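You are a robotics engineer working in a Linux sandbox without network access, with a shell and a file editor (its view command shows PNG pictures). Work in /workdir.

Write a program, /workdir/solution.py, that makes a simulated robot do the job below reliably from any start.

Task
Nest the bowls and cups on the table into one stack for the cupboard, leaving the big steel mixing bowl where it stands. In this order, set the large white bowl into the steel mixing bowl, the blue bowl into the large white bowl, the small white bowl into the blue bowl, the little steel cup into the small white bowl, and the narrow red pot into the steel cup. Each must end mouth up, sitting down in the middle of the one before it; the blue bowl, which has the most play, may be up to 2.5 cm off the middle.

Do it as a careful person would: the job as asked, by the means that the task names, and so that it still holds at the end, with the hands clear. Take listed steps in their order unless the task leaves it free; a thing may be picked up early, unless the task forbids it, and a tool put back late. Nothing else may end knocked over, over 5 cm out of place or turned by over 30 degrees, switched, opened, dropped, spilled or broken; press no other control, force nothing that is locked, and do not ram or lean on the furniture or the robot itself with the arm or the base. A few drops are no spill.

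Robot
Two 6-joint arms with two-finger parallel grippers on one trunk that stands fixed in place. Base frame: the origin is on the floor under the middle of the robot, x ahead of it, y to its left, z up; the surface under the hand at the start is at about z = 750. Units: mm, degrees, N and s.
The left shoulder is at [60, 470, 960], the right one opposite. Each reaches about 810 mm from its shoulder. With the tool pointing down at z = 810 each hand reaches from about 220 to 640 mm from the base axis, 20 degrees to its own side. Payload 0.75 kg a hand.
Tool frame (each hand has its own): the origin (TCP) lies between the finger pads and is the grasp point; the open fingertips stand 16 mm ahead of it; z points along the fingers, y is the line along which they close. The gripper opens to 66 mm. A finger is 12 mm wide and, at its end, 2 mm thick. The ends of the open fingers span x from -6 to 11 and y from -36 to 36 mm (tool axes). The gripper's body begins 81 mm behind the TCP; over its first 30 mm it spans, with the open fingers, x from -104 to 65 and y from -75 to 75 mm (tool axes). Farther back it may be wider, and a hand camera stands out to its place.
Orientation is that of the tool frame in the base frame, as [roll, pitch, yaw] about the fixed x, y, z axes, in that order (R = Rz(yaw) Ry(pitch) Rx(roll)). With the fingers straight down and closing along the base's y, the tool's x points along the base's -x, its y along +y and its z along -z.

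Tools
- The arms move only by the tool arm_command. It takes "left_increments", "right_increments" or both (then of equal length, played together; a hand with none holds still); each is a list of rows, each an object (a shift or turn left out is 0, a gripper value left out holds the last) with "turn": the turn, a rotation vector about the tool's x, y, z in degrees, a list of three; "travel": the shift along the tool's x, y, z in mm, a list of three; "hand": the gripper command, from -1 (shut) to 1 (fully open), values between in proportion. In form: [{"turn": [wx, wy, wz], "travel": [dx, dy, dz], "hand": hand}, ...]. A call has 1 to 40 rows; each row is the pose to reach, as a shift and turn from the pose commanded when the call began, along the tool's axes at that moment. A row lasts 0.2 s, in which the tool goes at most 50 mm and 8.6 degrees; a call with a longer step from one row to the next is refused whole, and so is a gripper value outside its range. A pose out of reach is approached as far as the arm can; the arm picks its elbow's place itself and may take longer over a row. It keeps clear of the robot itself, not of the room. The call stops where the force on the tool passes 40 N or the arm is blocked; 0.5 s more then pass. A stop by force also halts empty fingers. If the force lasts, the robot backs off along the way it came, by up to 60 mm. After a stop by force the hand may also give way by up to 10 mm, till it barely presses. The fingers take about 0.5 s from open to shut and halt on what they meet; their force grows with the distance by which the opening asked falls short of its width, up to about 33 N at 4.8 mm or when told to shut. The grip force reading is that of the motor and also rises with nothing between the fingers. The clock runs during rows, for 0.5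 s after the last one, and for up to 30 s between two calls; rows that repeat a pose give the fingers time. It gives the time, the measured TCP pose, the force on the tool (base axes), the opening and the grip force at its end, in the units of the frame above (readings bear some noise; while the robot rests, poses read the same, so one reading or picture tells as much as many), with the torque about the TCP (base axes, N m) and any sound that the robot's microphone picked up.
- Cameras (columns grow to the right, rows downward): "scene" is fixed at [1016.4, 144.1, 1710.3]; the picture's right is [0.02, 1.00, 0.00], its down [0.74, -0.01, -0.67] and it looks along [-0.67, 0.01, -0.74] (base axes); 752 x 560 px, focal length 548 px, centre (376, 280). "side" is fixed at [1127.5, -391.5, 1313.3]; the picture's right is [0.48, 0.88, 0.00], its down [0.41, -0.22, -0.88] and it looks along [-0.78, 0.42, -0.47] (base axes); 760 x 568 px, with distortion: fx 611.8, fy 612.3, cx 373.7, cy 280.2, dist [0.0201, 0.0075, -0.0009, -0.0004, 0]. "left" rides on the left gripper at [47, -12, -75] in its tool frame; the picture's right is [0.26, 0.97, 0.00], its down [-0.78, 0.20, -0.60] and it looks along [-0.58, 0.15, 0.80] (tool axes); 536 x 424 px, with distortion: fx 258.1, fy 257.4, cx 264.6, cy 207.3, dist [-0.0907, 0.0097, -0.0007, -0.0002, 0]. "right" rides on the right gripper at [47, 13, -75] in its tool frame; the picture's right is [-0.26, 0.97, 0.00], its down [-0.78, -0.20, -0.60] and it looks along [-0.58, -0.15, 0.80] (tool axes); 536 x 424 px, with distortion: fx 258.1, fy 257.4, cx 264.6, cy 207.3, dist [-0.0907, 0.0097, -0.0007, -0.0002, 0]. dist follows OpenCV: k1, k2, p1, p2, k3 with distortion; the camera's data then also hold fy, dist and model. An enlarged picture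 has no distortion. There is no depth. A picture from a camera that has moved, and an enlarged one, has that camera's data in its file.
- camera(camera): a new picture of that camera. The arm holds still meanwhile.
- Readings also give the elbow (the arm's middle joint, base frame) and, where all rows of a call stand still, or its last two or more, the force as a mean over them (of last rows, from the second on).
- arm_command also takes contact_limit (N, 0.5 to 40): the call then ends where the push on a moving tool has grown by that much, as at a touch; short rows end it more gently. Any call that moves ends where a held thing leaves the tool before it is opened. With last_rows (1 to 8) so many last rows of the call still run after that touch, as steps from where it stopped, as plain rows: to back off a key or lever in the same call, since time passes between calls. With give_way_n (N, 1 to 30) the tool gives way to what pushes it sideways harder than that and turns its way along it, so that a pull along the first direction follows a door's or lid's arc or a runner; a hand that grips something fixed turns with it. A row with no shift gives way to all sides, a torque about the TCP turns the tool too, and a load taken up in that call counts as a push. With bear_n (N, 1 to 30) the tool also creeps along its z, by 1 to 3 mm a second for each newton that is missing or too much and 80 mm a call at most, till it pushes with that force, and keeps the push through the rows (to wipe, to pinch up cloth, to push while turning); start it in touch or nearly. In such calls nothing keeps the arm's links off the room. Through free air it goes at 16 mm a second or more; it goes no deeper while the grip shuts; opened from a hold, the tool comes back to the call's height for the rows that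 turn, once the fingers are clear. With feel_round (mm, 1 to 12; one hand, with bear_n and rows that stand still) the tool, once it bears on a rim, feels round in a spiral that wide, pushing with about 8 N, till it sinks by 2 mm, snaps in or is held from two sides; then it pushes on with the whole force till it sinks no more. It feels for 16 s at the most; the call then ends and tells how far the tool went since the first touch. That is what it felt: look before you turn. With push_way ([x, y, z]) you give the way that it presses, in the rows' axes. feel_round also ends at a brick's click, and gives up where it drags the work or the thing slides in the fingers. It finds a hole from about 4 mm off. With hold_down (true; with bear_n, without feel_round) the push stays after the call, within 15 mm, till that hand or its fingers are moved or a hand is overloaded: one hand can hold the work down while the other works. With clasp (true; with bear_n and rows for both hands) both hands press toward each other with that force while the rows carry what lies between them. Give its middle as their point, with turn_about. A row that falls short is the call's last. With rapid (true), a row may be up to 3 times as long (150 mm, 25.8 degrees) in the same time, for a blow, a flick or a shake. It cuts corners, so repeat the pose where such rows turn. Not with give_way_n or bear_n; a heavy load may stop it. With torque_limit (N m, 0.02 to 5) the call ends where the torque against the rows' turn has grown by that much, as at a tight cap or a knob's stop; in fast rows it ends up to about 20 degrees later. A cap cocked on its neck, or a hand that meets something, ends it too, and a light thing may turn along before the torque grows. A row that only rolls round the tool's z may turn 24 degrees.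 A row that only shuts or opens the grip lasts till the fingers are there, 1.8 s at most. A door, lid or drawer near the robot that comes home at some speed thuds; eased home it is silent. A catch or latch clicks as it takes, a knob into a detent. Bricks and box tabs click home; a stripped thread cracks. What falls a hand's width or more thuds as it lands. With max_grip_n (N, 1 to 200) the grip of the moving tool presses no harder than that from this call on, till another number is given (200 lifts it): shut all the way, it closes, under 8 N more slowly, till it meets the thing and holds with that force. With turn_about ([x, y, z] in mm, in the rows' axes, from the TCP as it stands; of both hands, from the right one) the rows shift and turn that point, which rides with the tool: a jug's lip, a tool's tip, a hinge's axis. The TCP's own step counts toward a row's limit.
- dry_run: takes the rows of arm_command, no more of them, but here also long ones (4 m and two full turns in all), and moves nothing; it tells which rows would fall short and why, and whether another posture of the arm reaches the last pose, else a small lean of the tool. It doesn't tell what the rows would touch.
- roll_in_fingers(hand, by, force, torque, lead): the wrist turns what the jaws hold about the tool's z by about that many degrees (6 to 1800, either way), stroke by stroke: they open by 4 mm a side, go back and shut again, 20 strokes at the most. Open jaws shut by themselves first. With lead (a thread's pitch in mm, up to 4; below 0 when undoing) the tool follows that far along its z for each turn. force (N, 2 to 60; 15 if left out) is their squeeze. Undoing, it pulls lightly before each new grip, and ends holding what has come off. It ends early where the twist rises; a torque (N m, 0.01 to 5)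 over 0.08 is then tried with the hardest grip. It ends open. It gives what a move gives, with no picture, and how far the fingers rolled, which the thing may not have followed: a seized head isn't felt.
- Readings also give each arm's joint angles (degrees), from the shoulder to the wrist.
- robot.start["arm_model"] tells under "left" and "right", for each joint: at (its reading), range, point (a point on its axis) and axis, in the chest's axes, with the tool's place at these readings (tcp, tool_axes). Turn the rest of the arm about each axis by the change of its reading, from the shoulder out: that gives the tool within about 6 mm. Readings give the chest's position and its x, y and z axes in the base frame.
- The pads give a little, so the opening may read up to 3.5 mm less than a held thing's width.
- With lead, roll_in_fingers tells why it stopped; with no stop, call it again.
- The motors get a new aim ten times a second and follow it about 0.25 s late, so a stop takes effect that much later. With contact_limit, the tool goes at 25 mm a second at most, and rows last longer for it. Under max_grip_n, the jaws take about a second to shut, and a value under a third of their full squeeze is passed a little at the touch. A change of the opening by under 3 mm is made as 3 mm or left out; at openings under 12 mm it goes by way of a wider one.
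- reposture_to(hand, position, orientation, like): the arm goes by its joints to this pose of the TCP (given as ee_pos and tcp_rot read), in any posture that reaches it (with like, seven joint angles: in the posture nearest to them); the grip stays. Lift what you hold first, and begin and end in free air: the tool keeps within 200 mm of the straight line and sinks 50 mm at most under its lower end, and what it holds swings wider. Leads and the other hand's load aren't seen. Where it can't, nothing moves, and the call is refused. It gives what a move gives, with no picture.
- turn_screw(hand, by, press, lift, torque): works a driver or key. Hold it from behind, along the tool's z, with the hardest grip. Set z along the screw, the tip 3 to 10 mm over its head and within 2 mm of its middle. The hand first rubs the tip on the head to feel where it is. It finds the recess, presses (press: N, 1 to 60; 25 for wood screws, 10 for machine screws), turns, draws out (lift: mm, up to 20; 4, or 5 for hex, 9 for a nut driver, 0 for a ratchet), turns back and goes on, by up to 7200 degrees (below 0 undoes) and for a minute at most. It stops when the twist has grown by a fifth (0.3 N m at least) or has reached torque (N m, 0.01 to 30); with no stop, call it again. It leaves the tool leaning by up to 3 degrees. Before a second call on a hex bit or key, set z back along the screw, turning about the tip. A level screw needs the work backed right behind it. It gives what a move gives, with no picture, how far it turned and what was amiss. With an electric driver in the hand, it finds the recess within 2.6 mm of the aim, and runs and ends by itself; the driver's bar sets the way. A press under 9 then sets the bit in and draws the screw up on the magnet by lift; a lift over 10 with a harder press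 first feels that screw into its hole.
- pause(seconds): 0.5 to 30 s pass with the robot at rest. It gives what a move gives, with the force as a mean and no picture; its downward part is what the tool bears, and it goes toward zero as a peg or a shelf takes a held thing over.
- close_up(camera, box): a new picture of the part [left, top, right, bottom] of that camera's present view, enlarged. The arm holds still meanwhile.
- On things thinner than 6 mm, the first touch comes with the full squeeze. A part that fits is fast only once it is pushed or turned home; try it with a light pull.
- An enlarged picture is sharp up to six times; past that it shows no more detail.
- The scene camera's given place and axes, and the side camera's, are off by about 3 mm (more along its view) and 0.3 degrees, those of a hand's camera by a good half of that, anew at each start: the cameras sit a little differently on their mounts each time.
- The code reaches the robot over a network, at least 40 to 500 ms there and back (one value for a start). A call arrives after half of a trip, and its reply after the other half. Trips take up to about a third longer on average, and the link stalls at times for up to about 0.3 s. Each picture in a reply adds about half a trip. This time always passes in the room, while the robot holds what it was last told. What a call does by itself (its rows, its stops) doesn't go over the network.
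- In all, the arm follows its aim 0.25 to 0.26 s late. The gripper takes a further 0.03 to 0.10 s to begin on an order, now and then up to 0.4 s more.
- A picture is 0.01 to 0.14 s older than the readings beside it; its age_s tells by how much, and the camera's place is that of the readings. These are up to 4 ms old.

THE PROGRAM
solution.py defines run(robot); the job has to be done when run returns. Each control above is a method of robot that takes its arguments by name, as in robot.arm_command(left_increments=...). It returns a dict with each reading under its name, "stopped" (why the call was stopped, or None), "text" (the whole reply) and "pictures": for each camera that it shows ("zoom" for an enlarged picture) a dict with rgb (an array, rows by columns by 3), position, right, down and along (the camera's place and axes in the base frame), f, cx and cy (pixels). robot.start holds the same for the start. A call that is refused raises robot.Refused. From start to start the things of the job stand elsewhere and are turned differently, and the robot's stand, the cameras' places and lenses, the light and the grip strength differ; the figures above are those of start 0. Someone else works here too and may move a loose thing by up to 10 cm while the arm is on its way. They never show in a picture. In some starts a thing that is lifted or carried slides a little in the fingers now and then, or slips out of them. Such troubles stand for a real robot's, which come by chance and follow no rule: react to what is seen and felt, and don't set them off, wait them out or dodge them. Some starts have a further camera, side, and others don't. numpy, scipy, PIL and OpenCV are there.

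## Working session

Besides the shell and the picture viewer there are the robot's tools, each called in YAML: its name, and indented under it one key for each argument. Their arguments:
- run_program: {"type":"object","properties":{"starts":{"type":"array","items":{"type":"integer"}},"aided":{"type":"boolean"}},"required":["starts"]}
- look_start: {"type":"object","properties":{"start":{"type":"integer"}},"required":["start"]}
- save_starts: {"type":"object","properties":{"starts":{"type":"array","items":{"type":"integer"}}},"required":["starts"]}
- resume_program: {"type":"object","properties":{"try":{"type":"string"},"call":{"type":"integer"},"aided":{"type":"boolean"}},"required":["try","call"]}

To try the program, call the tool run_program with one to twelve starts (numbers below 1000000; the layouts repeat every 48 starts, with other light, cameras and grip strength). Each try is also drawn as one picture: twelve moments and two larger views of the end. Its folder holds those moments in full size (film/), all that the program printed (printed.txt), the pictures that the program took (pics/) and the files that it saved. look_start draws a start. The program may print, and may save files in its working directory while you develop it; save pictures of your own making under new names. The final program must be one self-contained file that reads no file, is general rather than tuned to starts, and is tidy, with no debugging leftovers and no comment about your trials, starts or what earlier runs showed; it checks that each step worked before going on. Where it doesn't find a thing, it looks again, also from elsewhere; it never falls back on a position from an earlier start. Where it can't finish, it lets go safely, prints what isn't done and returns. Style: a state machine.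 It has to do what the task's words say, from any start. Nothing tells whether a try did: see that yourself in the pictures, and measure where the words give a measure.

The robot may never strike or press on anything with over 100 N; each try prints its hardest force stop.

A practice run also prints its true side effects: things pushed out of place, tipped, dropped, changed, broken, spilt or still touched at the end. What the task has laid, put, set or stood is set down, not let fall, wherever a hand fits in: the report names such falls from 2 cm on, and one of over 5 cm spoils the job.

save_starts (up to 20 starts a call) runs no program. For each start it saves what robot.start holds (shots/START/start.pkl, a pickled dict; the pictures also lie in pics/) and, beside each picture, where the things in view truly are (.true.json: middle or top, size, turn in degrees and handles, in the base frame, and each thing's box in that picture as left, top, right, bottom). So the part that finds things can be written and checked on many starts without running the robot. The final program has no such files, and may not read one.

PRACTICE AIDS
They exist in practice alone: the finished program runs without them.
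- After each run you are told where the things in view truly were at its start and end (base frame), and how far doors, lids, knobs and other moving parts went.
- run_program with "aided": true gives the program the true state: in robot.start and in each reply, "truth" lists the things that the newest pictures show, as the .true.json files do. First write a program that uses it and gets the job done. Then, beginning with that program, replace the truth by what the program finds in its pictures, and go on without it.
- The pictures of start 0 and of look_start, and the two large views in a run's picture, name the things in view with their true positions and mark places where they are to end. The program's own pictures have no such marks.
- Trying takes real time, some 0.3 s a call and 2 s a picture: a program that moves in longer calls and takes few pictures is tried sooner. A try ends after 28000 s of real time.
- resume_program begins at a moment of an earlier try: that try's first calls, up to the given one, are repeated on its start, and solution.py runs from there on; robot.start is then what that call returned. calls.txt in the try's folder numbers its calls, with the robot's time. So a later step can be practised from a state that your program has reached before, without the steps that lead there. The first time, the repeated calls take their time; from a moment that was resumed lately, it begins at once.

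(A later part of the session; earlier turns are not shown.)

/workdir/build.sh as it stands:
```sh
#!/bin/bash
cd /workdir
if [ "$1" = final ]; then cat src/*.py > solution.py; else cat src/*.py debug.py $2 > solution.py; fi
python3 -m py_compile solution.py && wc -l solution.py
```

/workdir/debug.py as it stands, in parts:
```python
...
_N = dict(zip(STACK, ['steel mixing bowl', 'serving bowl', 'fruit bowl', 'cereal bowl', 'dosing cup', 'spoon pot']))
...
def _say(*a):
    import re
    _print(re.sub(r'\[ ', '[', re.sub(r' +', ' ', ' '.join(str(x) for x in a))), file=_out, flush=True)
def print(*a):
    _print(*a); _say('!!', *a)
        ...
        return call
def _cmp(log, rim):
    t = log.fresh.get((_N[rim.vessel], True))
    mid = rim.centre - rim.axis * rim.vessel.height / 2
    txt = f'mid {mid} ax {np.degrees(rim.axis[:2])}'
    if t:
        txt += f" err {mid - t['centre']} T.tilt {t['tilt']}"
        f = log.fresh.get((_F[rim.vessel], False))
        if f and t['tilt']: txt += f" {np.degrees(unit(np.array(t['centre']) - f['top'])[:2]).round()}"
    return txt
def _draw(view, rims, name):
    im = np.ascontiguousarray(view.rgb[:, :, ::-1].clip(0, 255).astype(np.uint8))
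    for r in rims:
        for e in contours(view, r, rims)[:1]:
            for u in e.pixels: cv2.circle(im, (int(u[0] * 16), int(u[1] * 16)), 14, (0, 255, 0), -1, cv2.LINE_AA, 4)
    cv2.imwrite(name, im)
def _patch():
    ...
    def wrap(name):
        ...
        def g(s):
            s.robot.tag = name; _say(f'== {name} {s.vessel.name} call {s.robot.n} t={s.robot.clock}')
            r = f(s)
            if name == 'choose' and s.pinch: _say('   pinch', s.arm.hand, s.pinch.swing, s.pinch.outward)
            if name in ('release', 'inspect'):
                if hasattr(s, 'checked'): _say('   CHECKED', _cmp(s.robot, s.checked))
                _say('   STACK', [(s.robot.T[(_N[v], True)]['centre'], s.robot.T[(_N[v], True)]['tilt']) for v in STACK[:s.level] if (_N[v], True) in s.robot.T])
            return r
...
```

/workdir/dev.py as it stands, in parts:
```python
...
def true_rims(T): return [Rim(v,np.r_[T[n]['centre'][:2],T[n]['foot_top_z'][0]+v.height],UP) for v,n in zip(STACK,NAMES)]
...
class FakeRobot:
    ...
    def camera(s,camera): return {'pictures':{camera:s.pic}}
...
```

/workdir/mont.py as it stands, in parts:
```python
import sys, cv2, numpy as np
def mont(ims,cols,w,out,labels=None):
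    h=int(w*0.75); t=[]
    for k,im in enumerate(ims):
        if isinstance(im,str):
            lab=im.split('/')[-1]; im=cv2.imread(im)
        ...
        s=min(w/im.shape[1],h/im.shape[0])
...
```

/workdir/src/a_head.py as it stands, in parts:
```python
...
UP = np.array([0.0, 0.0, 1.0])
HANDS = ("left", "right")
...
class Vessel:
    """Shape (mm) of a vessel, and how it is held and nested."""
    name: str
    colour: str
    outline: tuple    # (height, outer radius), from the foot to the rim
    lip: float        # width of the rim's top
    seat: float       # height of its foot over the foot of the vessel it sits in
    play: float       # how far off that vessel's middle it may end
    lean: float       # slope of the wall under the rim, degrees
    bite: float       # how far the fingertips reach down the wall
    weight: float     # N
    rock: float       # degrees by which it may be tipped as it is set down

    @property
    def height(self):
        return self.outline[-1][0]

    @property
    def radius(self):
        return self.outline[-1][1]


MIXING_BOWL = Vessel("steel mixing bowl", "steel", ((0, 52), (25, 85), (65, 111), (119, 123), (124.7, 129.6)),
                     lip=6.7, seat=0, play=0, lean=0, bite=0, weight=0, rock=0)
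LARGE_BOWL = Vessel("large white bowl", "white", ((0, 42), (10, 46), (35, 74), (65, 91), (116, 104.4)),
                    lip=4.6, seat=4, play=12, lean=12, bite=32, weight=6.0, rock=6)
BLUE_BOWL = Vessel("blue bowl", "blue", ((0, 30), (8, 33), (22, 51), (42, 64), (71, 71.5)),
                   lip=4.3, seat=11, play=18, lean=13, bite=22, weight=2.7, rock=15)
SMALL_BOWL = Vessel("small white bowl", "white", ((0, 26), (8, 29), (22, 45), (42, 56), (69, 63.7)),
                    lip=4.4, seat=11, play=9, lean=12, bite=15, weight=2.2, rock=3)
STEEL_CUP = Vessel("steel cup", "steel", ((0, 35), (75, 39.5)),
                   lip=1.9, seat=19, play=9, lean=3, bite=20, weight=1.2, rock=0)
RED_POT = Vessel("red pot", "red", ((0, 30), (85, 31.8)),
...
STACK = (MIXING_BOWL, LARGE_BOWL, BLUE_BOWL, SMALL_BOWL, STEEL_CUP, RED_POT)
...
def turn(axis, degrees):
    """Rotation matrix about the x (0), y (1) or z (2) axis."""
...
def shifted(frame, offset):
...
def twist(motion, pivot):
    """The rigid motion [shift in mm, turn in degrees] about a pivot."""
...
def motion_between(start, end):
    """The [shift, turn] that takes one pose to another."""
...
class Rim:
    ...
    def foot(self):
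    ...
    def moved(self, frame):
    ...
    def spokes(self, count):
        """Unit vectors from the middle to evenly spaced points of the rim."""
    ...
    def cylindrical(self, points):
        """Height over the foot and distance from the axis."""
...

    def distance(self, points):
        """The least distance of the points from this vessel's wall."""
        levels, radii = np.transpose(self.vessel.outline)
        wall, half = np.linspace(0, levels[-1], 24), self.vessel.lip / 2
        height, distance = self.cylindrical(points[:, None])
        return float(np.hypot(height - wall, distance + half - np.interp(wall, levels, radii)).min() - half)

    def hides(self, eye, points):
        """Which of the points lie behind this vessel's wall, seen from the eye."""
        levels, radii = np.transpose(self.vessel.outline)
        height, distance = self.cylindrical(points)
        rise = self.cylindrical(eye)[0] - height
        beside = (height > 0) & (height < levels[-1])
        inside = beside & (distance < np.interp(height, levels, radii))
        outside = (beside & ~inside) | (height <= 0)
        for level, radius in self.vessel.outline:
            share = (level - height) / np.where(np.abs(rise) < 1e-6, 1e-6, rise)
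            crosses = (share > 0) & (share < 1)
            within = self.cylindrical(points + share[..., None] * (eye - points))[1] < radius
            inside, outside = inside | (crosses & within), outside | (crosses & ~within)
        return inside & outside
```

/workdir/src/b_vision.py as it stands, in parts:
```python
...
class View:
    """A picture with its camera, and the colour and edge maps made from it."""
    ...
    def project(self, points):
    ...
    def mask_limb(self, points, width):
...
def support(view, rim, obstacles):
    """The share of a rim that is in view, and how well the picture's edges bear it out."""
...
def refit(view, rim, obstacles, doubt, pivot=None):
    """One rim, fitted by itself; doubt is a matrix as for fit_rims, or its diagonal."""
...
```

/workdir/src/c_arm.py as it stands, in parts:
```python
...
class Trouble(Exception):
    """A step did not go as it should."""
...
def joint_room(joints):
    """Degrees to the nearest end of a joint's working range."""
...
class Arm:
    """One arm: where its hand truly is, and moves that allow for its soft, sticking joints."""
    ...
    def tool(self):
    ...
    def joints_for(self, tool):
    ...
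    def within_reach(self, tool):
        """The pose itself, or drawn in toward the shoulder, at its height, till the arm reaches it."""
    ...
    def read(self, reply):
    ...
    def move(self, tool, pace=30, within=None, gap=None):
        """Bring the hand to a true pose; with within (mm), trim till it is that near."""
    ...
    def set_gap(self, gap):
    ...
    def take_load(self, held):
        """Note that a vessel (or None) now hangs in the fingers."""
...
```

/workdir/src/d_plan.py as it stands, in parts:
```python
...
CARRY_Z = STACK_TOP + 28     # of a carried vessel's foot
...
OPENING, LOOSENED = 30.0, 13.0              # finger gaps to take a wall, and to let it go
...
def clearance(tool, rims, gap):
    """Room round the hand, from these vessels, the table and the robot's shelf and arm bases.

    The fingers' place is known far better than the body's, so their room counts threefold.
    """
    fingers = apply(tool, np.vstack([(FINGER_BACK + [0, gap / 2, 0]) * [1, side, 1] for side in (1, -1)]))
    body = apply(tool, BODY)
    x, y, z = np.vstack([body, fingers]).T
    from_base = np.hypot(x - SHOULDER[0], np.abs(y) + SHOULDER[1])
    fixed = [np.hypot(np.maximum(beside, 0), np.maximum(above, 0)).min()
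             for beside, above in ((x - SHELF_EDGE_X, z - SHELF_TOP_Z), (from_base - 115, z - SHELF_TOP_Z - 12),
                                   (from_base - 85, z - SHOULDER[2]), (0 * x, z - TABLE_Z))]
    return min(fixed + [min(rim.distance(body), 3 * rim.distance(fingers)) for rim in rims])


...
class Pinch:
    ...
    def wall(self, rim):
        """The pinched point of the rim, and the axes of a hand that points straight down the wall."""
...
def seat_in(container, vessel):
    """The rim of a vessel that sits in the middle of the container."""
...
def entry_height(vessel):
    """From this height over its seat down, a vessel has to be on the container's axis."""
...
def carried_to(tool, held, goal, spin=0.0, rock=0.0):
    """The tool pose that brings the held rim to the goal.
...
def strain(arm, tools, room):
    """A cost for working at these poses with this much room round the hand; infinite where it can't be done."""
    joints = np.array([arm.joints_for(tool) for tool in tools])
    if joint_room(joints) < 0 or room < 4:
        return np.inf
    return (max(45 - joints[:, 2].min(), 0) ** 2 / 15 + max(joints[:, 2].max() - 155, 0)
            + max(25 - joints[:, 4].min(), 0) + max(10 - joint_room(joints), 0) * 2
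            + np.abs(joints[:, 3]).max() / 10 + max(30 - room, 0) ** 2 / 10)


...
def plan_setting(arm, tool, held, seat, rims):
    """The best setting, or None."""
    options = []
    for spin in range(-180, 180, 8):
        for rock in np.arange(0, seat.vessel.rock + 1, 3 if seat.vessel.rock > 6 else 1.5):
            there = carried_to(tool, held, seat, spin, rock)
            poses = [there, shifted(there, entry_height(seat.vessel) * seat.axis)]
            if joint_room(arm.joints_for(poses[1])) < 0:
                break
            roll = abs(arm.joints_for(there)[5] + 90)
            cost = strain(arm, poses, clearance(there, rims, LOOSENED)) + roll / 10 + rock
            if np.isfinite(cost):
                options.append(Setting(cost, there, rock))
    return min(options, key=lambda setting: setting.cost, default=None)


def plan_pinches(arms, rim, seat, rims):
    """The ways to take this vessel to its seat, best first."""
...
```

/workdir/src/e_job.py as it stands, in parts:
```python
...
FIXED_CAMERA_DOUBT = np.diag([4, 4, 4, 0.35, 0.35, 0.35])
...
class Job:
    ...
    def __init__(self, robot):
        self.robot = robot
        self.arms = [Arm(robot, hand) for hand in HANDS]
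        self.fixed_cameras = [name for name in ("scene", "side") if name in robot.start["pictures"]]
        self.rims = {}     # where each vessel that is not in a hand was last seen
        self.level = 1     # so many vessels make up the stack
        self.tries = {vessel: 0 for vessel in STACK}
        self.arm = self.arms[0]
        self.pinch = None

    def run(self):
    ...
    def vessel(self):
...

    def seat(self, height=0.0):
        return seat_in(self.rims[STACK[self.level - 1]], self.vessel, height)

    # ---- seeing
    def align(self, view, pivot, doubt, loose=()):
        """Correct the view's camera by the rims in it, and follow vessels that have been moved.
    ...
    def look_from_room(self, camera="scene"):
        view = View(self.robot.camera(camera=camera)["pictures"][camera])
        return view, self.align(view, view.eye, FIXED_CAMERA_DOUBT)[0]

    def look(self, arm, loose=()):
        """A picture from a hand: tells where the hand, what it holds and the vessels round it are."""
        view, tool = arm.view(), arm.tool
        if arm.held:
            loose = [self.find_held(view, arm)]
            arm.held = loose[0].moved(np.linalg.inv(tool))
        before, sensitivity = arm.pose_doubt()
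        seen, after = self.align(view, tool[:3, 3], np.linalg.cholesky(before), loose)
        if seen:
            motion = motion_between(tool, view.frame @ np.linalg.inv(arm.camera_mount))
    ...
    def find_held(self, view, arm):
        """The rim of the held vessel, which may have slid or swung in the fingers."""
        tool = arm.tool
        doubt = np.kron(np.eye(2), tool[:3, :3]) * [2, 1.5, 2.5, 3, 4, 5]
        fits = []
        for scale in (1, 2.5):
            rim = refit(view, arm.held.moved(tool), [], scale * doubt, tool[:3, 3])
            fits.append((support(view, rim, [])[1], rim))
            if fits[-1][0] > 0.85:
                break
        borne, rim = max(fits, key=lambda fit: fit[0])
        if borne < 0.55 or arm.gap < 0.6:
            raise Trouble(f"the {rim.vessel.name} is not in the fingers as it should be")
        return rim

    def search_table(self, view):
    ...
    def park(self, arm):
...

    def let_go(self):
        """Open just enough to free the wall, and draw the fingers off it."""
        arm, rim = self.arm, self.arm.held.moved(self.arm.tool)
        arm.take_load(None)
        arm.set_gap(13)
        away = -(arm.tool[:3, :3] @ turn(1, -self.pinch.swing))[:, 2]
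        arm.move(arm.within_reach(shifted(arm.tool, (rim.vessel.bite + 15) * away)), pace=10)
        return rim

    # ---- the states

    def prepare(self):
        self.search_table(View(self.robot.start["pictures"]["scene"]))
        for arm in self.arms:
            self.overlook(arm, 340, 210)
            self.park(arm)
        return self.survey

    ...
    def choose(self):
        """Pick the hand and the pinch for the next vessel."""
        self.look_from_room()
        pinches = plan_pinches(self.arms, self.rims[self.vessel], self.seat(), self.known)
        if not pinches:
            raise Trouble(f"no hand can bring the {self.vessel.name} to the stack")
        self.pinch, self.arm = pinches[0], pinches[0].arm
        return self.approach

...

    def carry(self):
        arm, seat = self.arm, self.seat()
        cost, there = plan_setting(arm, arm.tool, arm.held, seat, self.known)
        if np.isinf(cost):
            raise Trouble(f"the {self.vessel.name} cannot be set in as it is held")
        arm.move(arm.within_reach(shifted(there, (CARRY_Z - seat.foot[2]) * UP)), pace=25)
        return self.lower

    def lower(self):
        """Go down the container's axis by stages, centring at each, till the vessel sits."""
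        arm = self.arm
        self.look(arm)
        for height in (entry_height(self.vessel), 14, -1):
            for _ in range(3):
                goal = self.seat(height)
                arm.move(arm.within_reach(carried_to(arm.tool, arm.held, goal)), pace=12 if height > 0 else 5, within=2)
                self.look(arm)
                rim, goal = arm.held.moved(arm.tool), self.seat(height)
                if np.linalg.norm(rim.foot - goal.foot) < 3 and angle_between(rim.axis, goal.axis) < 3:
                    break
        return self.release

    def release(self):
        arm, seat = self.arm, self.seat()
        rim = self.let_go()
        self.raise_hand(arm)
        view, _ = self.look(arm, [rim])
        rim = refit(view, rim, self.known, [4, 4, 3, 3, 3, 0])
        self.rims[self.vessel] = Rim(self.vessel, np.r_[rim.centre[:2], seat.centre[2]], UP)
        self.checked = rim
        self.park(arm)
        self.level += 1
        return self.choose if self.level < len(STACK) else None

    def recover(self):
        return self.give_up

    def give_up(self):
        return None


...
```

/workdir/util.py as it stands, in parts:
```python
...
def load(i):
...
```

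```bash
cd /workdir && cat > t_plan.py <<'E'
from dev import *
import time
class R: pass
for i in map(int,sys.argv[1:]):
    s,T=load(i); r=R(); r.start=s; arms=[Arm(r,h) for h in HANDS]; rims=true_rims(T); t=time.time(); out=f'{i} {rims[0].centre[:2]}\n'
    for k in range(1,6):
        seat=seat_in(rims[k-1],STACK[k]); P=plan_pinches(arms,rims[k],seat,rims); oth=rims[:k]+rims[k+1:]
        if not P: out+=f'   {k} NONE\n'
        else:
            p=P[0]; tool=p.tool(rims[k]); 
            w=p.wall(rims[k]); droop=rims[k].moved(twist(np.r_[0,0,0,(3 if k<4 else 1)*np.cross(p.outward,UP)],tool[:3,3]))
            S=plan_setting(p.arm,tool,droop.moved(np.linalg.inv(tool)),seat,oth)
            out+=f'   {k} {p.arm.hand[0]} sw{p.swing} {p.arm.joints_for(tool).astype(int)} cl{clearance(tool,oth,30):.0f} -> '+(f'{p.arm.joints_for(S.tool).astype(int)} cl{clearance(S.tool,oth,13):.0f} rock{S.rock} c{S.cost:.0f}\n' if S else 'NO SETTING\n')
        rims[k]=seat
    print(out,round(time.time()-t,1),end=' | ')
E
python3 t_plan.py 9 26 28 41
```

```text
9 [480.   0.]
   1 l sw0 [ 26  14 114  -2  39 -82] cl93 -> [ 48  37  71   0  62 -89] cl25 rock6.0 c8
   2 r sw0 [ 25  21 112   1  33 -95] cl58 -> [ 48  50  49   0  75 -92] cl46 rock12 c12
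   3 r sw0 [ 72  57  43   1  67 -98] cl30 -> [ 47  42  65   1  59 -94] cl19 rock3.0 c17
   4 r sw24 [  68   31   95  -10   29 -152] cl25 -> [ 54  50  51 -24  72 -92] cl31 rock0.0 c3
   5 r sw24 [ 44  11 127   0  65   4] cl29 -> [  52   44   57  -19   62 -120] cl34 rock0.0 c5
 8.6 | 26 [580.   0.]
   1 l sw18 [  12   31   88    0   38 -145] cl90 -> [  42   52   45  -14   67 -107] cl19 rock6.0 c24
   2 r sw30 [ 24  32  98 -40  26 -88] cl52 -> [  42   60   35  -15   57 -146] cl9 rock15 c90
   3 NONE
   4 r sw36 [  57   35   94  -46   26 -103] cl59 -> [  42   54   46  -17   45 -143] cl10 rock0.0 c46
   5 r sw42 [43 39 84  0 97  3] cl76 -> [  44   50   52  -27   40 -135] cl15 rock0.0 c31
 2.9 | 28 [530. -50.]
   1 l sw18 [  20   26   98   -5   34 -133] cl90 -> [  48   51   46  -13   66 -110] cl19 rock6.0 c24
   2 r sw0 [ 18  24 106   0  35 -91] cl58 -> [ 41  50  49   0  75 -87] cl46 rock12 c12
   3 r sw0 [ 68  42  72  -2  53 -80] cl47 -> [ 42  42  65   0  59 -87] cl19 rock3.0 c16
   4 r sw24 [  58   26  104  -11   25 -151] cl41 -> [ 48  51  48 -24  75 -88] cl31 rock0.0 c3
   5 r sw24 [53 27 99  0 77  3] cl39 -> [  45   44   57  -19   62 -121] cl34 rock0.0 c5
 5.8 | 41 [430.   0.]
   1 l sw0 [ 25   8 124   1  35 -95] cl93 -> [ 52  31  82   0  57 -87] cl25 rock6.0 c8
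   2 r sw0 [ 29  15 123   0  28 -91] cl58 -> [ 52  42  65   0  68 -87] cl46 rock12 c12
   3 l sw0 [  40   -2  147   17   26 -144] cl29 -> [ 51  36  77   0  54 -90] cl19 rock3.0 c16
   4 l sw12 [  69   35   85   -1   46 -158] cl24 -> [ 55  44  58 -12  72 -86] cl46 rock0.0 c2
   5 r sw24 [ 39   9 130  15  61  29] cl29 -> [ 59  44  58 -24  73 -89] cl34 rock0.0 c2
 7.4 | 
```

```bash
cd /workdir && python3 - <<'E'
s=open('src/a_head.py').read()
old=s[s.index('    def distance(self'):s.index('    def hides(')]
new='''    def distance(self, points, origin):
        """The least distance of the points from this vessel's wall; negative where they have crossed it from the origin."""
        levels, radii = np.transpose(self.vessel.outline)
        wall, half = np.linspace(0, levels[-1], 24), self.vessel.lip / 2
        height, distance = self.cylindrical(points)
        gaps = np.hypot(height[:, None] - wall, distance[:, None] + half - np.interp(wall, levels, radii)).min(1)
        inside = distance + half < np.interp(height, levels, radii)
        crossed = (height < levels[-1]) & (inside != (self.cylindrical(origin)[1] < radii[-1]))
        return float(np.where(crossed, -gaps, gaps).min() - half)

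'''
s=s.replace(old,new)
open('src/a_head.py','w').write(s)
s=open('src/d_plan.py').read()
s=s.replace('''    """Room round the hand, from these vessels, the table and the robot's shelf and arm bases.

    The fingers' place is known far better than the body's, so their room counts threefold.
    """''','''    """Room round the hand's body and round its fingers, from these vessels, the table and the robot's stand."""''')
s=s.replace('''    return min(fixed + [min(rim.distance(body), 3 * rim.distance(fingers)) for rim in rims])''','''    return (min(fixed + [rim.distance(body, body[-1] + 1000) for rim in rims]),
            min([rim.distance(fingers, tool[:3, 3]) for rim in rims], default=np.inf))''')
s=s.replace('''    if joint_room(joints) < 0 or room < 4:''','''    body_room, finger_room = room
    if joint_room(joints) < 0 or body_room < 4 or finger_room < -8:''')
s=s.replace("max(30 - room, 0) ** 2 / 10)","max(30 - body_room, 0) ** 2 / 10 + max(9 - finger_room, 0) ** 2)")
s=s.replace("poses = [there, shifted(there, entry_height(seat.vessel) * seat.axis)]","poses = [there, shifted(there, (entry_height(seat.vessel) - 15) * seat.axis)]")
open('src/d_plan.py','w').write(s)
s=open('t_plan.py').read()
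s=s.replace("{clearance(tool,oth,30):.0f}","{np.round(clearance(tool,oth,30))}").replace("{clearance(S.tool,oth,13):.0f}","{np.round(clearance(S.tool,oth,13))}")
open('t_plan.py','w').write(s)
E
python3 t_plan.py 26; sed -i 's/weight=2.2, rock=3/weight=2.2, rock=4.5/; s/bite=22/bite=19/; s/bite=15/bite=14/' src/a_head.py; python3 t_plan.py 26; python3 - <<'E'
import sys; sys.path.insert(0,'/workdir')
from util import *
import collections
print(collections.Counter(tuple(load(i)[1]['steel mixing bowl']['centre'][:2]) for i in range(48)))
E
```

```text
26 [580.   0.]
   1 l sw18 [  12   31   88    0   38 -145] cl[ 90. 147.] -> [  42   52   45  -14   67 -107] cl[51.  6.] rock6.0 c18
   2 r sw30 [ 24  32  98 -40  26 -88] cl[ 52. 125.] -> [  42   60   35  -15   57 -146] cl[9. 7.] rock15 c86
   3 l sw18 [ 41  12 128 -32  25 -78] cl[ 60. 170.] -> [  42   58   37  -10   65 -114] cl[29. -1.] rock3.0 c110
   4 r sw30 [  53   35   90  -21   26 -138] cl[46. 33.] -> [  41   59   34  -10   56 -151] cl[19. 12.] rock0.0 c40
   5 r sw36 [43 35 89  0 91  3] cl[ 78. 166.] -> [  42   53   44  -11   47 -155] cl[25.  9.] rock0.0 c20
 5.3 | 26 [580.   0.]
   1 l sw18 [  12   31   88    0   38 -145] cl[ 90. 147.] -> [  42   52   45  -14   67 -107] cl[51.  6.] rock6.0 c18
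   2 r sw30 [ 24  32  98 -40  26 -89] cl[ 55. 125.] -> [  42   60   34  -15   58 -146] cl[12.  9.] rock15 c75
   3 l sw24 [ 52  37  84 -14  80   0] cl[32. 96.] -> [  41   56   42  -11   58 -127] cl[24. -0.] rock4.5 c106
   4 r sw30 [  53   35   90  -21   26 -138] cl[46. 33.] -> [  41   59   34  -10   56 -151] cl[19. 12.] rock0.0 c40
   5 r sw36 [43 35 89  0 91  3] cl[ 78. 166.] -> [  42   53   44  -11   47 -155] cl[25.  9.] rock0.0 c20
 5.0 | Counter({(480.0, 0.0): 16, (480.0, 50.0): 12, (480.0, -50.0): 9, (530.0, 0.0): 7, (580.0, 0.0): 1, (530.0, -50.0): 1, (530.0, 50.0): 1, (430.0, 0.0): 1})
```

```bash
cd /workdir && sed -i 's/rim.distance(body, body\[-1\] + 1000)/rim.distance(body, tool[:3, 3])/' src/d_plan.py && python3 - <<'E'
s=open('src/e_job.py').read()
s=s.replace('''        self.pinch = None
''','''        self.pinch = self.setting = None
''')
s=s.replace('''    def seat(self, height=0.0):
        return seat_in(self.rims[STACK[self.level - 1]], self.vessel, height)
''','''    @property
    def seat(self):
        return seat_in(self.rims[STACK[self.level - 1]], self.vessel)
''').replace("self.seat()","self.seat")
s=s.replace('''        view = View(self.robot.camera(camera=camera)["pictures"][camera])
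        return view, self.align(view, view.eye, FIXED_CAMERA_DOUBT)[0]
''','''        view = View(self.robot.camera(camera=camera)["pictures"][camera])
        for arm in self.arms:
            view.mask_limb(arm.limb, 130)
        carried = [arm.held.moved(arm.tool) for arm in self.arms if arm.held]
        return view, self.align(view, view.eye, FIXED_CAMERA_DOUBT, carried)[0]

    def look_closely(self, room_view, rim):
        """An enlarged picture of this rim from the scene camera."""
        ring = room_view.project(rim.centre + (rim.vessel.radius + 25) * rim.spokes(24))
        box = np.clip([ring.min(0), ring.max(0)], 0, room_view.size).astype(int)
        return View(self.robot.close_up(camera="scene", box=box.ravel().tolist())["pictures"]["zoom"])
''')
old=s[s.index("    def let_go(self):"):s.index("    # ---- the states")]
new='''    def over_seat(self, height):
        """The tool pose that has the held vessel this far over its seat."""
        arm, seat = self.arm, self.seat
        return arm.within_reach(shifted(carried_to(self.setting.tool, arm.held, seat, rock=self.setting.rock),
                                        height * seat.axis))

    def let_go(self):
        """Open just enough to free the wall, and draw the fingers off it."""
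        arm, vessel = self.arm, self.arm.held.vessel
        arm.take_load(None)
        arm.set_gap(LOOSENED)
        away = -(arm.tool[:3, :3] @ turn(1, -self.pinch.swing))[:, 2]
        arm.move(arm.within_reach(shifted(arm.tool, (vessel.bite + 15) * away)), pace=5)

'''
s=s.replace(old,new)
s=s.replace('''        self.look_from_room()
        pinches''','''        pinches''')
old=s[s.index("    def carry(self):"):s.index("    def recover(self):")]
new='''    def carry(self):
        arm = self.arm
        self.setting = plan_setting(arm, arm.tool, arm.held, self.seat, self.known)
        if self.setting is None:
            raise Trouble(f"the {self.vessel.name} cannot be set in as it is held")
        arm.move(self.over_seat(CARRY_Z - self.seat.foot[2]), pace=25)
        return self.lower

    def lower(self):
        """Go down the container's axis by stages, centring at each."""
        arm, planned = self.arm, self.seat.centre
        self.look_from_room()
        self.look(arm)
        for height, pace, within in ((entry_height(self.vessel), 15, 2.5), (6, 6, self.vessel.aim)):
            for _ in range(4):
                if np.linalg.norm(self.seat.centre - planned) > 15:
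                    return self.lift
                arm.move(self.over_seat(height), pace, within)
                self.look(arm)
                if np.linalg.norm(motion_between(arm.tool, self.over_seat(height)) * [1, 1, 0.5, 1, 1, 0]) < 1.5 * within:
                    break
        return self.release

    def release(self):
        arm = self.arm
        arm.move(self.over_seat(-3), pace=3)
        self.look(arm)
        self.rims[self.vessel] = self.seat
        self.let_go()
        self.park(arm)
        self.level += 1
        return self.inspect

    def inspect(self):
        view = self.look_closely(self.look_from_room()[0], self.rims[MIXING_BOWL])
        for vessel in STACK[:self.level] * 2:
            rim, tilt = self.rims[vessel], 4 if vessel.radius < 50 else 1 if vessel is not MIXING_BOWL else 0
            self.rims[vessel] = refit(view, rim, self.known, [6, 6, 0.2, tilt, tilt, 0], rim.foot)
        self.closeup = view
        return self.choose if self.level < len(STACK) else None

'''
s=s.replace(old,new)
open('src/e_job.py','w').write(s)
s=open('src/a_head.py').read()
s=s.replace('''    lean: float ''','''    aim: float        # how exactly it is brought over that middle
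    lean: float ''')
s=s.replace("play=0,","play=0, aim=0,").replace("play=12,","play=12, aim=2,").replace("play=18,","play=18, aim=2,").replace("seat=11, play=9,","seat=11, play=9, aim=1.5,").replace("seat=19, play=9,","seat=19, play=9, aim=0.9,").replace("play=8,","play=8, aim=1.5,")
open('src/a_head.py','w').write(s)
s=open('debug.py').read()
old=s[s.index("            if name in ('release', 'inspect'):"):s.index("            return r\n")]
new='''            if name == 'inspect':
                v = s.closeup; rims = [s.rims[x] for x in STACK if x in s.rims and np.hypot(*(s.rims[x].centre - s.rims[STACK[0]].centre)[:2]) < 120]
                _draw(v, rims, f'v{s.robot.n:03d}_inspect.jpg')
                for x in rims:
                    t = s.robot.T.get((_N[x.vessel], True))
                    _say('   STACK', x.vessel.name[:9], '%.1f/%.2f' % support(v, x, rims), _cmp(s.robot, x, s.robot.T), t and t['centre'])
'''
s=s.replace(old,new)
s=s.replace("def _cmp(log, rim):\n    t = log.fresh.get","def _cmp(log, rim, T=None):\n    T = T or log.fresh\n    t = T.get").replace("f = log.fresh.get","f = T.get")
open('debug.py','w').write(s)
E
./build.sh
```

```text
1172 solution.py
```

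run_program:
  starts: [9,1,2,26]
  aided: true

```text
start 9: the program ran to its end; ended at 259 s after 152 calls; force stops 0; side effects: none; picture: runs/010_start9/film.png
truly, at the start (base frame, mm): serving bowl middle [520.0, 260.0, 808.0], turned -90.0 degrees; mixing bowl top [480.0, 0.0, 754.0], turned -90.0 degrees; fruit bowl middle [500.0, -250.0, 786.0], turned -90.0 degrees; serving bowl top [520.0, 260.0, 761.0], turned -90.0 degrees; cereal bowl middle [253.0, 183.0, 785.0], turned -13.0 degrees; fruit bowl top [500.0, -250.0, 761.0], turned -90.0 degrees; dosing cup middle [239.0, 39.0, 788.0], turned 169.0 degrees; bowl top [253.0, 183.0, 761.0], turned -13.0 degrees; spoon pot middle [245.0, -330.0, 793.0], turned 64.0 degrees; grinder cup top [239.0, 39.0, 754.0], turned 169.0 degrees; steel mixing bowl middle [480.0, 0.0, 812.0], turned -90.0 degrees
truly, at the end (base frame, mm): serving bowl middle [481.0, -5.0, 812.0], turned -116.0 degrees; mixing bowl top [480.0, 0.0, 754.0], turned -90.0 degrees; fruit bowl middle [482.0, -3.0, 801.0], turned -77.0 degrees; serving bowl top [481.0, -5.0, 765.0], turned -116.0 degrees; cereal bowl middle [486.0, -2.0, 810.0], turned -46.0 degrees; fruit bowl top [482.0, -3.0, 776.0], turned -77.0 degrees; dosing cup middle [486.0, -3.0, 832.0], turned 95.0 degrees; bowl top [486.0, -2.0, 787.0], turned -46.0 degrees; spoon pot middle [488.0, -3.0, 843.0], turned -168.0 degrees; grinder cup top [487.0, -1.0, 798.0], turned 95.0 degrees

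start 1: the program ran to its end; ended at 107 s after 56 calls; force stops 1, the hardest at 40 N; side effects: fruit bowl is still touched; picture: runs/010_start1/film.png
truly, at the start (base frame, mm): serving bowl middle [520.0, 310.0, 808.0], turned -90.0 degrees; mixing bowl top [480.0, 50.0, 754.0], turned -90.0 degrees; fruit bowl middle [500.0, -200.0, 786.0], turned -90.0 degrees; serving bowl top [520.0, 310.0, 761.0], turned -90.0 degrees; cereal bowl middle [262.0, 263.0, 785.0], turned -97.0 degrees; fruit bowl top [500.0, -200.0, 761.0], turned -90.0 degrees; dosing cup middle [285.0, 51.0, 788.0], turned -8.0 degrees; bowl top [262.0, 263.0, 761.0], turned -97.0 degrees; spoon pot middle [236.0, -63.0, 793.0], turned 132.0 degrees; grinder cup top [285.0, 51.0, 754.0], turned -8.0 degrees; steel mixing bowl middle [480.0, 50.0, 812.0], turned -90.0 degrees
truly, at the end (base frame, mm): serving bowl middle [489.0, 46.0, 812.0], turned -108.0 degrees; mixing bowl top [480.0, 49.0, 754.0], turned -90.0 degrees; fruit bowl middle [487.0, 54.0, 846.0], turned -71.0 degrees; serving bowl top [489.0, 46.0, 765.0], turned -108.0 degrees; cereal bowl middle [262.0, 263.0, 785.0], turned -97.0 degrees; fruit bowl top [488.0, 49.0, 821.0], turned -71.0 degrees; dosing cup middle [285.0, 51.0, 788.0], turned -8.0 degrees; bowl top [262.0, 263.0, 761.0], turned -97.0 degrees; spoon pot middle [236.0, -63.0, 793.0], turned 132.0 degrees; grinder cup top [285.0, 51.0, 754.0], turned -8.0 degrees; steel mixing bowl middle [480.0, 49.0, 812.0], turned -90.0 degrees; lid middle [850.0, -40.0, 893.0], turned -90.0 degrees; pepper shaker middle [840.0, 15.0, 785.0], turned -90.0 degrees; hot sauce bottle middle [850.0, -40.0, 824.0], turned -90.0 degrees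; salt shaker middle [840.0, 60.0, 785.0], turned -90.0 degrees; succulent middle [860.0, 180.0, 802.0], turned -90.0 degrees
lower: the right arm stopped: stopped in row 5 (right hand): the force on the tool passed its limit at 40 N (the readings are from after the stop); the commanded pose is now the measured one

start 2: the program ran to its end; ended at 87 s after 51 calls; force stops 0; side effects: none; picture: runs/010_start2/film.png
truly, at the start (base frame, mm): serving bowl middle [520.0, 310.0, 808.0], turned -90.0 degrees; mixing bowl top [480.0, 50.0, 754.0], turned -90.0 degrees; fruit bowl middle [500.0, -200.0, 786.0], turned -90.0 degrees; serving bowl top [520.0, 310.0, 761.0], turned -90.0 degrees; cereal bowl middle [253.0, 284.0, 785.0], turned 91.0 degrees; fruit bowl top [500.0, -200.0, 761.0], turned -90.0 degrees; dosing cup middle [281.0, -36.0, 788.0], turned 176.0 degrees; bowl top [253.0, 284.0, 761.0], turned 91.0 degrees; spoon pot middle [251.0, -270.0, 793.0], turned 154.0 degrees; grinder cup top [281.0, -36.0, 754.0], turned 176.0 degrees; steel mixing bowl middle [480.0, 50.0, 812.0], turned -90.0 degrees
truly, at the end (base frame, mm): serving bowl middle [482.0, 47.0, 812.0], turned -105.0 degrees; mixing bowl top [482.0, 48.0, 754.0], turned -89.0 degrees; fruit bowl middle [495.0, -234.0, 786.0], turned -95.0 degrees; serving bowl top [482.0, 47.0, 765.0], turned -105.0 degrees; cereal bowl middle [253.0, 284.0, 785.0], turned 91.0 degrees; fruit bowl top [495.0, -234.0, 761.0], turned -95.0 degrees; dosing cup middle [281.0, -36.0, 788.0], turned 176.0 degrees; bowl top [253.0, 284.0, 761.0], turned 91.0 degrees; spoon pot middle [251.0, -270.0, 793.0], turned 154.0 degrees; steel mixing bowl middle [482.0, 48.0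, 812.0], turned -89.0 degrees; chair middle [580.0, -262.0, 425.0], turned -178.0 degrees; lid middle [850.0, -40.0, 893.0], turned -90.0 degrees; hot sauce bottle middle [850.0, -40.0, 824.0], turned -90.0 degrees
lift: the right arm stopped: stopped in row 6 (right hand): the held thing left the tool; the commanded pose is now the measured one

start 26: the program ran to its end; ended at 32 s after 16 calls; force stops 0; side effects: serving bowl is still touched; picture: runs/010_start26/film.png
truly, at the start (base frame, mm): serving bowl middle [620.0, 260.0, 808.0], turned -90.0 degrees; mixing bowl top [580.0, 0.0, 754.0], turned -90.0 degrees; fruit bowl middle [600.0, -250.0, 786.0], turned -90.0 degrees; serving bowl top [620.0, 260.0, 761.0], turned -90.0 degrees; cereal bowl middle [400.0, 210.0, 785.0], turned -90.0 degrees; fruit bowl top [600.0, -250.0, 761.0], turned -90.0 degrees; dosing cup middle [398.0, -4.0, 788.0], turned -3.0 degrees; bowl top [400.0, 210.0, 761.0], turned -90.0 degrees; spoon pot middle [331.0, -252.0, 793.0], turned -36.0 degrees; grinder cup top [398.0, -4.0, 754.0], turned -3.0 degrees; steel mixing bowl middle [580.0, 0.0, 812.0], turned -90.0 degrees
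truly, at the end (base frame, mm): serving bowl middle [629.0, 265.0, 811.0], turned -81.0 degrees; mixing bowl top [580.0, 0.0, 754.0], turned -90.0 degrees; fruit bowl middle [600.0, -250.0, 786.0], turned -90.0 degrees; serving bowl top [628.0, 262.0, 764.0], turned -81.0 degrees; cereal bowl middle [400.0, 210.0, 785.0], turned -90.0 degrees; fruit bowl top [600.0, -250.0, 761.0], turned -90.0 degrees; dosing cup middle [398.0, -4.0, 788.0], turned -3.0 degrees; spoon pot middle [331.0, -252.0, 793.0], turned -36.0 degrees; grinder cup top [398.0, -4.0, 754.0], turned -3.0 degrees; steel mixing bowl middle [580.0, 0.0, 812.0], turned -90.0 degrees; chair middle [680.0, 312.0, 425.0], turned 0.0 degrees; succulent middle [960.0, 130.0, 802.0], turned -90.0 degrees
grip: the large white bowl is not in the fingers as it should be
```

```bash
cd /workdir && grep -E "STACK|inspect" runs/010_start9/dbg.txt | cut -c1-160; sed -n '/== lower large/,$p' runs/010_start1/dbg.txt | cut -c1-190; tail -n 12 runs/010_start2/dbg.txt | cut -c1-250;  tail -n 10 runs/010_start26/dbg.txt | cut -c1-190; python3 mont.py 3 560 runs/010_start9/v*inspect.jpg runs/010_start26/pics/$(ls runs/010_start26/pics | grep png | tail -1)
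```

```text
== inspect blue bowl call 34 t=64.9
 STACK steel mix 1.0/0.88 mid [481.2 -2.4 812. ] ax [0. 0.] err [1.2 -2.4 0. ] T.tilt 0 [480.0, 0.0, 812.0]
 STACK large whi 1.0/1.00 mid [483.7 -6.9 811.8] ax [-0.4 -0.1] err [2.7 -1.9 -0.2] T.tilt 0 [481.0, -5.0, 812.0]
== inspect small white bowl call 63 t=110.9
 STACK steel mix 1.0/0.92 mid [480.8 -2.4 811.7] ax [0. 0.] err [0.8 -2.4 -0.3] T.tilt 0 [480.0, 0.0, 812.0]
 STACK large whi 1.0/1.00 mid [483.6 -6.9 811.7] ax [-0.4 -0.1] err [2.6 -1.9 -0.3] T.tilt 0 [481.0, -5.0, 812.0]
 STACK blue bowl 1.0/0.96 mid [485.1 -4.6 800.2] ax [-0.6 -0.1] err [2.1 -1.6 -0.8] T.tilt 0 [483.0, -3.0, 801.0]
== inspect steel cup call 95 t=164.0
 STACK steel mix 1.0/0.89 mid [480.8 -2.6 811.4] ax [0. 0.] err [0.8 -2.6 -0.6] T.tilt 0 [480.0, 0.0, 812.0]
 STACK large whi 1.0/1.00 mid [483.6 -7. 811.5] ax [-0.3 -0.1] err [2.6 -2. -0.5] T.tilt 0 [481.0, -5.0, 812.0]
 STACK blue bowl 1.0/0.79 mid [484. -5.8 800.1] ax [-0.1 0.1] err [2. -2.8 -0.9] T.tilt 0 [482.0, -3.0, 801.0]
 STACK small whi 1.0/1.00 mid [485.3 -6.3 810.2] ax [-0.4 -0.2] err [2.3 -2.3 -0.8] T.tilt 0 [483.0, -4.0, 811.0]
== inspect red pot call 123 t=213.0
 STACK steel mix 1.0/0.88 mid [480.6 -2.6 811.2] ax [0. 0.] err [0.6 -2.6 -0.8] T.tilt 0 [480.0, 0.0, 812.0]
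 STACK large whi 1.0/1.00 mid [483.5 -7. 811.4] ax [-0.3 -0.1] err [2.5 -2. -0.6] T.tilt 0 [481.0, -5.0, 812.0]
 STACK blue bowl 1.0/0.91 mid [484.2 -5.6 800.1] ax [-0.2 -0. ] err [2.2 -2.6 -0.9] T.tilt 0 [482.0, -3.0, 801.0]
 STACK small whi 1.0/1.00 mid [486.5 -5.4 810.2] ax [-0.1 0.1] err [2.5 -2.4 -0.8] T.tilt 0 [484.0, -3.0, 811.0]
 STACK steel cup 1.0/0.99 mid [486.4 -5.2 832.3] ax [-1.1 -0.9] err [2.4 -2.2 0.3] T.tilt 1 [-2. 0.] [484.0, -3.0, 832.0]
== inspect red pot call 150 t=258.2
 STACK steel mix 1.0/0.84 mid [480.6 -2.6 811.1] ax [0. 0.] err [0.6 -2.6 -0.9] T.tilt 0 [480.0, 0.0, 812.0]
 STACK large whi 1.0/1.00 mid [483.5 -7.1 811.3] ax [-0.3 -0.1] err [2.5 -2.1 -0.7] T.tilt 0 [481.0, -5.0, 812.0]
 STACK blue bowl 1.0/0.98 mid [484.3 -5.5 800. ] ax [-0.3 -0.1] err [2.3 -2.5 -1. ] T.tilt 0 [482.0, -3.0, 801.0]
 STACK small whi 1.0/0.98 mid [488.1 -4.6 810.1] ax [-0.1 0.2] err [2.1 -2.6 0.1] T.tilt 0 [486.0, -2.0, 810.0]
 STACK steel cup 0.7/0.90 mid [487.6 -3.2 832.4] ax [-1.2 -3.3] err [1.6 -0.2 0.4] T.tilt 3 [-2. -3.] [486.0, -3.0, 832.0]
 STACK red pot 1.0/1.00 mid [488.3 -6.2 841.3] ax [1.4 -2.3] err [0.3 -3.2 -1.7] T.tilt 3 [488.0, -3.0, 843.0]
== lower large white bowl call 21 t=45.5
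 23 look l corr [-4.1 2.9 -1. -0.2 0.1 0.1] 0:0.1/0.35 3:0.4/1.00 1:0.1/1.00 0.2s
 held [10.6 95.9 11.1] [1. 15.] gap 5.4 mid [474.7 50.8 959.9] ax [4.6 -4.9] err [-14.3 0.8 0.9] T.tilt 7 [5. -6.]
 24 go l [412. 104. 915.] [46. 28. 80. -1. 61. -93.] miss [2.7 -2.5 0.9 -0.4 -0.7 -0.3]
 25 go l [409. 107. 914.] [46. 27. 80. -1. 62. -93.] miss [-0.9 -0.1 -0.2 0.2 0.3 -0.1]
 26 look l corr [0. 0. 0. 0. 0. 0.] 0:0.1/0.04 1:0.1/1.00 0.2s
 held [10.7 96. 11.5] [1.4 15.1] gap 5.4 mid [475.1 44.2 860.4] ax [4.9 -3.9] err [-14.9 1.2 1.4] T.tilt 6 [5. -5.]
 27 go l [409. 106. 877.] [46. 30. 84. -1. 55. -93.] miss [-0.7 -0.6 1.5 -0.4 0.1 0. ]
 28 look l corr [0. 0. 0. 0. 0. 0.] 0:0.1/0.29 1:0.1/1.00 0.3s
 held [9.8 95.9 11.6] [2.3 15.1] gap 5.4 mid [474.2 42.6 823.1] ax [5. -3.1] err [-15.8 -0.4 0.1] T.tilt 6 [2. -5.]
== release large white bowl call 28 t=54.4
 29 go l [410. 107. 869.] [47. 30. 84. -3. 54. -92.] miss [-0.5 -0.4 2.9 -0. -0. -0.1]
 30 look l corr [0. 0. 0. 0. 0. 0.] 0:0.1/0.20 1:0.1/0.89 0.1s
 held [10.2 95.9 11.4] [2.2 14.8] gap 5.4 mid [476.4 44.1 816.5] ax [3.9 -3.8] err [-15.6 0.1 0.5] T.tilt 6 [2. -6.]
 32 go l [404. 111. 915.] [47. 26. 82. -3. 60. -92.] miss [0.3 -0.8 -0.7 0.1 0. -0.1]
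 33 go l [404. 112. 945.] [47. 24. 79. -3. 65. -92.] miss [-0.1 0.3 0.2 -0. -0.1 0.2]
 34 go l [278. 552. 1088.] [-20. -26. 110. 0. 90. -90.] miss [-1. -0.8 2.4 0.1 -0.6 0. ]
== inspect blue bowl call 34 t=68.8
 TEXT 36 close_up ['3.46 times; it has an f, cx and cy of its own']
 STACK steel mix 1.0/0.82 mid [471.7 48.6 812.1] ax [0. 0.] err [-8.3 -0.4 0.1] T.tilt 0 [480.0, 49.0, 812.0]
 STACK large whi 1.0/1.00 mid [479.1 46.3 812.2] ax [0.8 -0.6] err [-9.9 0.3 0.2] T.tilt 0 [489.0, 46.0, 812.0]
== choose blue bowl call 36 t=68.8
 pinch right 18 [-0.2 -1. 0. ]
== approach blue bowl call 36 t=68.8
 37 go r [477. -275. 944.] [24. 10. 101. 2. 47. -145.] miss [-0.2 -0.3 -0.2 -0.1 -0.1 0.3]
 38 look r corr [-1.6 5.2 4.2 0.4 -0.4 0.9] 0:0.2/0.95 2:0.7/1.00 5:0.2/1.00 1:0.3/1.00 0.3s
 39 go r [477. -277. 850.] [23. 19. 109. 2. 31. -144.] miss [-0.5 -2.5 -1.3 0. 0.4 -0.4]
 40 look r corr [-0.6 1.4 0.4 -0.3 -0.3 0.1] 0:0.2/0.11 2:0.7/1.00 3:0.2/0.00 4:0.1/0.00 1:0.2/0.00 0.2s
 41 go r [477. -268. 816.] [24. 24. 109. 2. 26. -144.] miss [-2.1 -1.4 -1.6 -0.5 0.3 0.3]
 42 go r [479. -266. 817.] [24. 24. 109. 2. 26. -144.] miss [0.3 0.5 0.1 0. -0.2 0.1]
 43 look r corr [-0.2 -0.2 0.2 -0.1 -0.2 0.1] 2:0.7/0.99 3:0.5/0.00 4:0.1/0.00 0.3s
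== grip blue bowl call 43 t=85.7
 45 look r corr [0. 0. 0. 0. 0. 0.] 3:0.4/0.01 4:0.1/0.64 1:0.1/0.00 2:0.5/1.00 0.3s
 held [-7.5 -62.4 11.4] [17.4 -12.9] gap 4.0 mid [488.9 -201.2 785.4] ax [-0.4 -0.2] err [-8.1 0.8 -0.6] T.tilt 1 [0. 0.]
== lift blue bowl call 45 t=87.8
 46 go r [482. -265. 839.] [24. 22. 107. 2. 29. -144.] miss [1.2 -0.2 -0.6 -0.1 -0.3 0.7]
 47 look r corr [0.1 -0.3 -1.7 0.8 0.7 -0.1] 0:0.2/0.28 3:0.2/0.00 4:0.5/0.00 1:0.2/0.96 2:0.5/1.00 0.6s
 held [-10.6 -61.3 15.2] [16.4 -16.9] gap 3.6 mid [487.1 -203.7 798.8] ax [0.3 3.6] err [-7.9 1.3 -2.2] T.tilt 5 [-2. 5.]
 48 go r [483. -267. 972.] [23. 9. 98. 6. 50. -147.] miss [-0.3 -1.8 -0.4 -0.2 -0.3 0.3]
 49 look r corr [2.6 -1.5 -0. -0.4 -0. -0.3] 0:0.3/0.81 1:0.2/1.00 2:0.5/1.00 0.2s
 held [-10.9 -61.1 15.7] [16. -17.2] gap 3.6 mid [491.3 -205.1 937.5] ax [-0.8 1.1] err [-5.7 -0.1 -2.5] T.tilt 3 [0. 2.]
== carry blue bowl call 49 t=93.9
 50 go r [474. -19. 989.] [49. 49. 27. -7. 89. -132.] miss [-0.3 -1.3 -0.7 -0.3 0.3 -0.1]
== lower blue bowl call 50 t=98.0
 52 look r corr [-3.6 0.1 1.4 0.3 -0.1 -0.2] 0:0.2/0.69 1:0.4/1.00 2:0.5/1.00 0.3s
 held [-11. -61. 15.5] [15.9 -17.4] gap 3.6 mid [462.8 36. 944.3] ax [-0.7 11.7] err [-8.2 0. -0.7] T.tilt 12 [0. 12.]
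 53 go r [484. -2. 892.] [49. 55. 34. -7. 76. -131.] miss [-2.2 -0.5 -5.1 -0.4 0.4 0.1]
 54 go r [486. -1. 895.] [49. 56. 33. -7. 76. -131.] miss [0. -0.1 -2.2 -0.1 0.1 -0.1]
 55 look r corr [-1.2 1.2 1.6 -0.4 0.1 0.1] 0:0.1/0.91 3:0.4/0.00 5:0.2/0.00 1:0.3/1.00 2:0.5/1.00 0.4s
 held [-10.9 -61. 15.7] [16. -17.4] gap 3.6 mid [477.4 55. 849.9] ax [-0.7 11.8] err [-9.6 1. -0.1] T.tilt 12 [0. 12.]
 TEXT 56 arm_command ['stops so far: 1, the hardest at 40 N', 'stopped in row 5 (right hand): the force on the tool passed its limit at 40 N (the readings are from after the stop); the comma
 56 go r [486. 0. 892.] [49. 56. 34. -7. 75. -131.] miss [-0.4 1.1 33.9 -0.3 0.2 0.2]
!! lower: the right arm stopped: stopped in row 5 (right hand): the force on the tool passed its limit at 40 N (the readings are from after the stop); the commanded pose is now the measured 
== recover blue bowl call 56 t=106.4
== give_up blue bowl call 56 t=106.4
== grip blue bowl call 46 t=80.5
 48 look r corr [0. 0. 0. 0. 0. 0.] 0:0.1/0.00 3:0.4/0.00 1:0.1/0.00 2:0.5/0.98 0.2s
 held [1.1 -64.7 13.4] [12.2 -13.1] gap 3.6 mid [504.2 -193. 785.1] ax [0.6 0.1] err [4.2 10. -0.9] T.tilt 1 [2. 2.]
== lift blue bowl call 48 t=82.0
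 49 go r [479. -253. 839.] [26. 22. 107. 3. 32. -132.] miss [1. 0.7 0.5 0.2 -0.1 0.3]
 50 look r corr [0. 0. 0. 0. 0. 0.] 0:0.2/0.04 3:0.1/0.00 1:0.3/0.00 2:0.5/0.96 0.2s
 held [0.7 -64.1 16.8] [12.1 -16.3] gap 3.5 mid [504.9 -193.8 802.6] ax [1.2 2.8] err [3.9 9.2 -0.4] T.tilt 4 [2. 5.]
 TEXT 51 arm_command ['stopped in row 6 (right hand): the held thing left the tool; the commanded pose is now the measured one']
 51 go r [480. -251. 927.] [25. 12. 103. 4. 43. -133.] miss [2.2 2.8 -43.6 -0.6 -0.7 0.1]
!! lift: the right arm stopped: stopped in row 6 (right hand): the held thing left the tool; the commanded pose is now the measured one
== recover blue bowl call 51 t=86.5
== give_up blue bowl call 51 t=86.5
 9 go l [571. 360. 970.] [13. 20. 82. -3. 57. -129.] miss [-0.8 0.8 -0.7 0.1 0.3 0.3]
 10 look l corr [6.1 1.3 4.8 -0.7 0.6 0.4] 1:0.6/1.00 3:0.6/1.00 0.3s
 11 go l [573. 358. 898.] [14. 23. 92. -5. 43. -127.] miss [0.4 0.1 1.6 -0. -0.5 0.1]
 12 look l corr [0.1 0.6 -0. 0.2 0. 0.2] 0:0.2/0.00 1:0.7/1.00 3:0.5/0.98 0.3s
 13 go l [577. 349. 848.] [15. 29. 93. -6. 37. -125.] miss [0. -0.3 -1.2 0.3 0. -0.3]
 14 look l corr [0.2 0.3 -0.4 -0. -0. -0. ] 0:0.1/0.00 1:0.2/1.00 3:0.2/1.00 0.2s
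== grip large white bowl call 14 t=30.0
!! grip: the large white bowl is not in the fingers as it should be
== recover large white bowl call 16 t=31.4
== give_up large white bowl call 16 t=31.4
```

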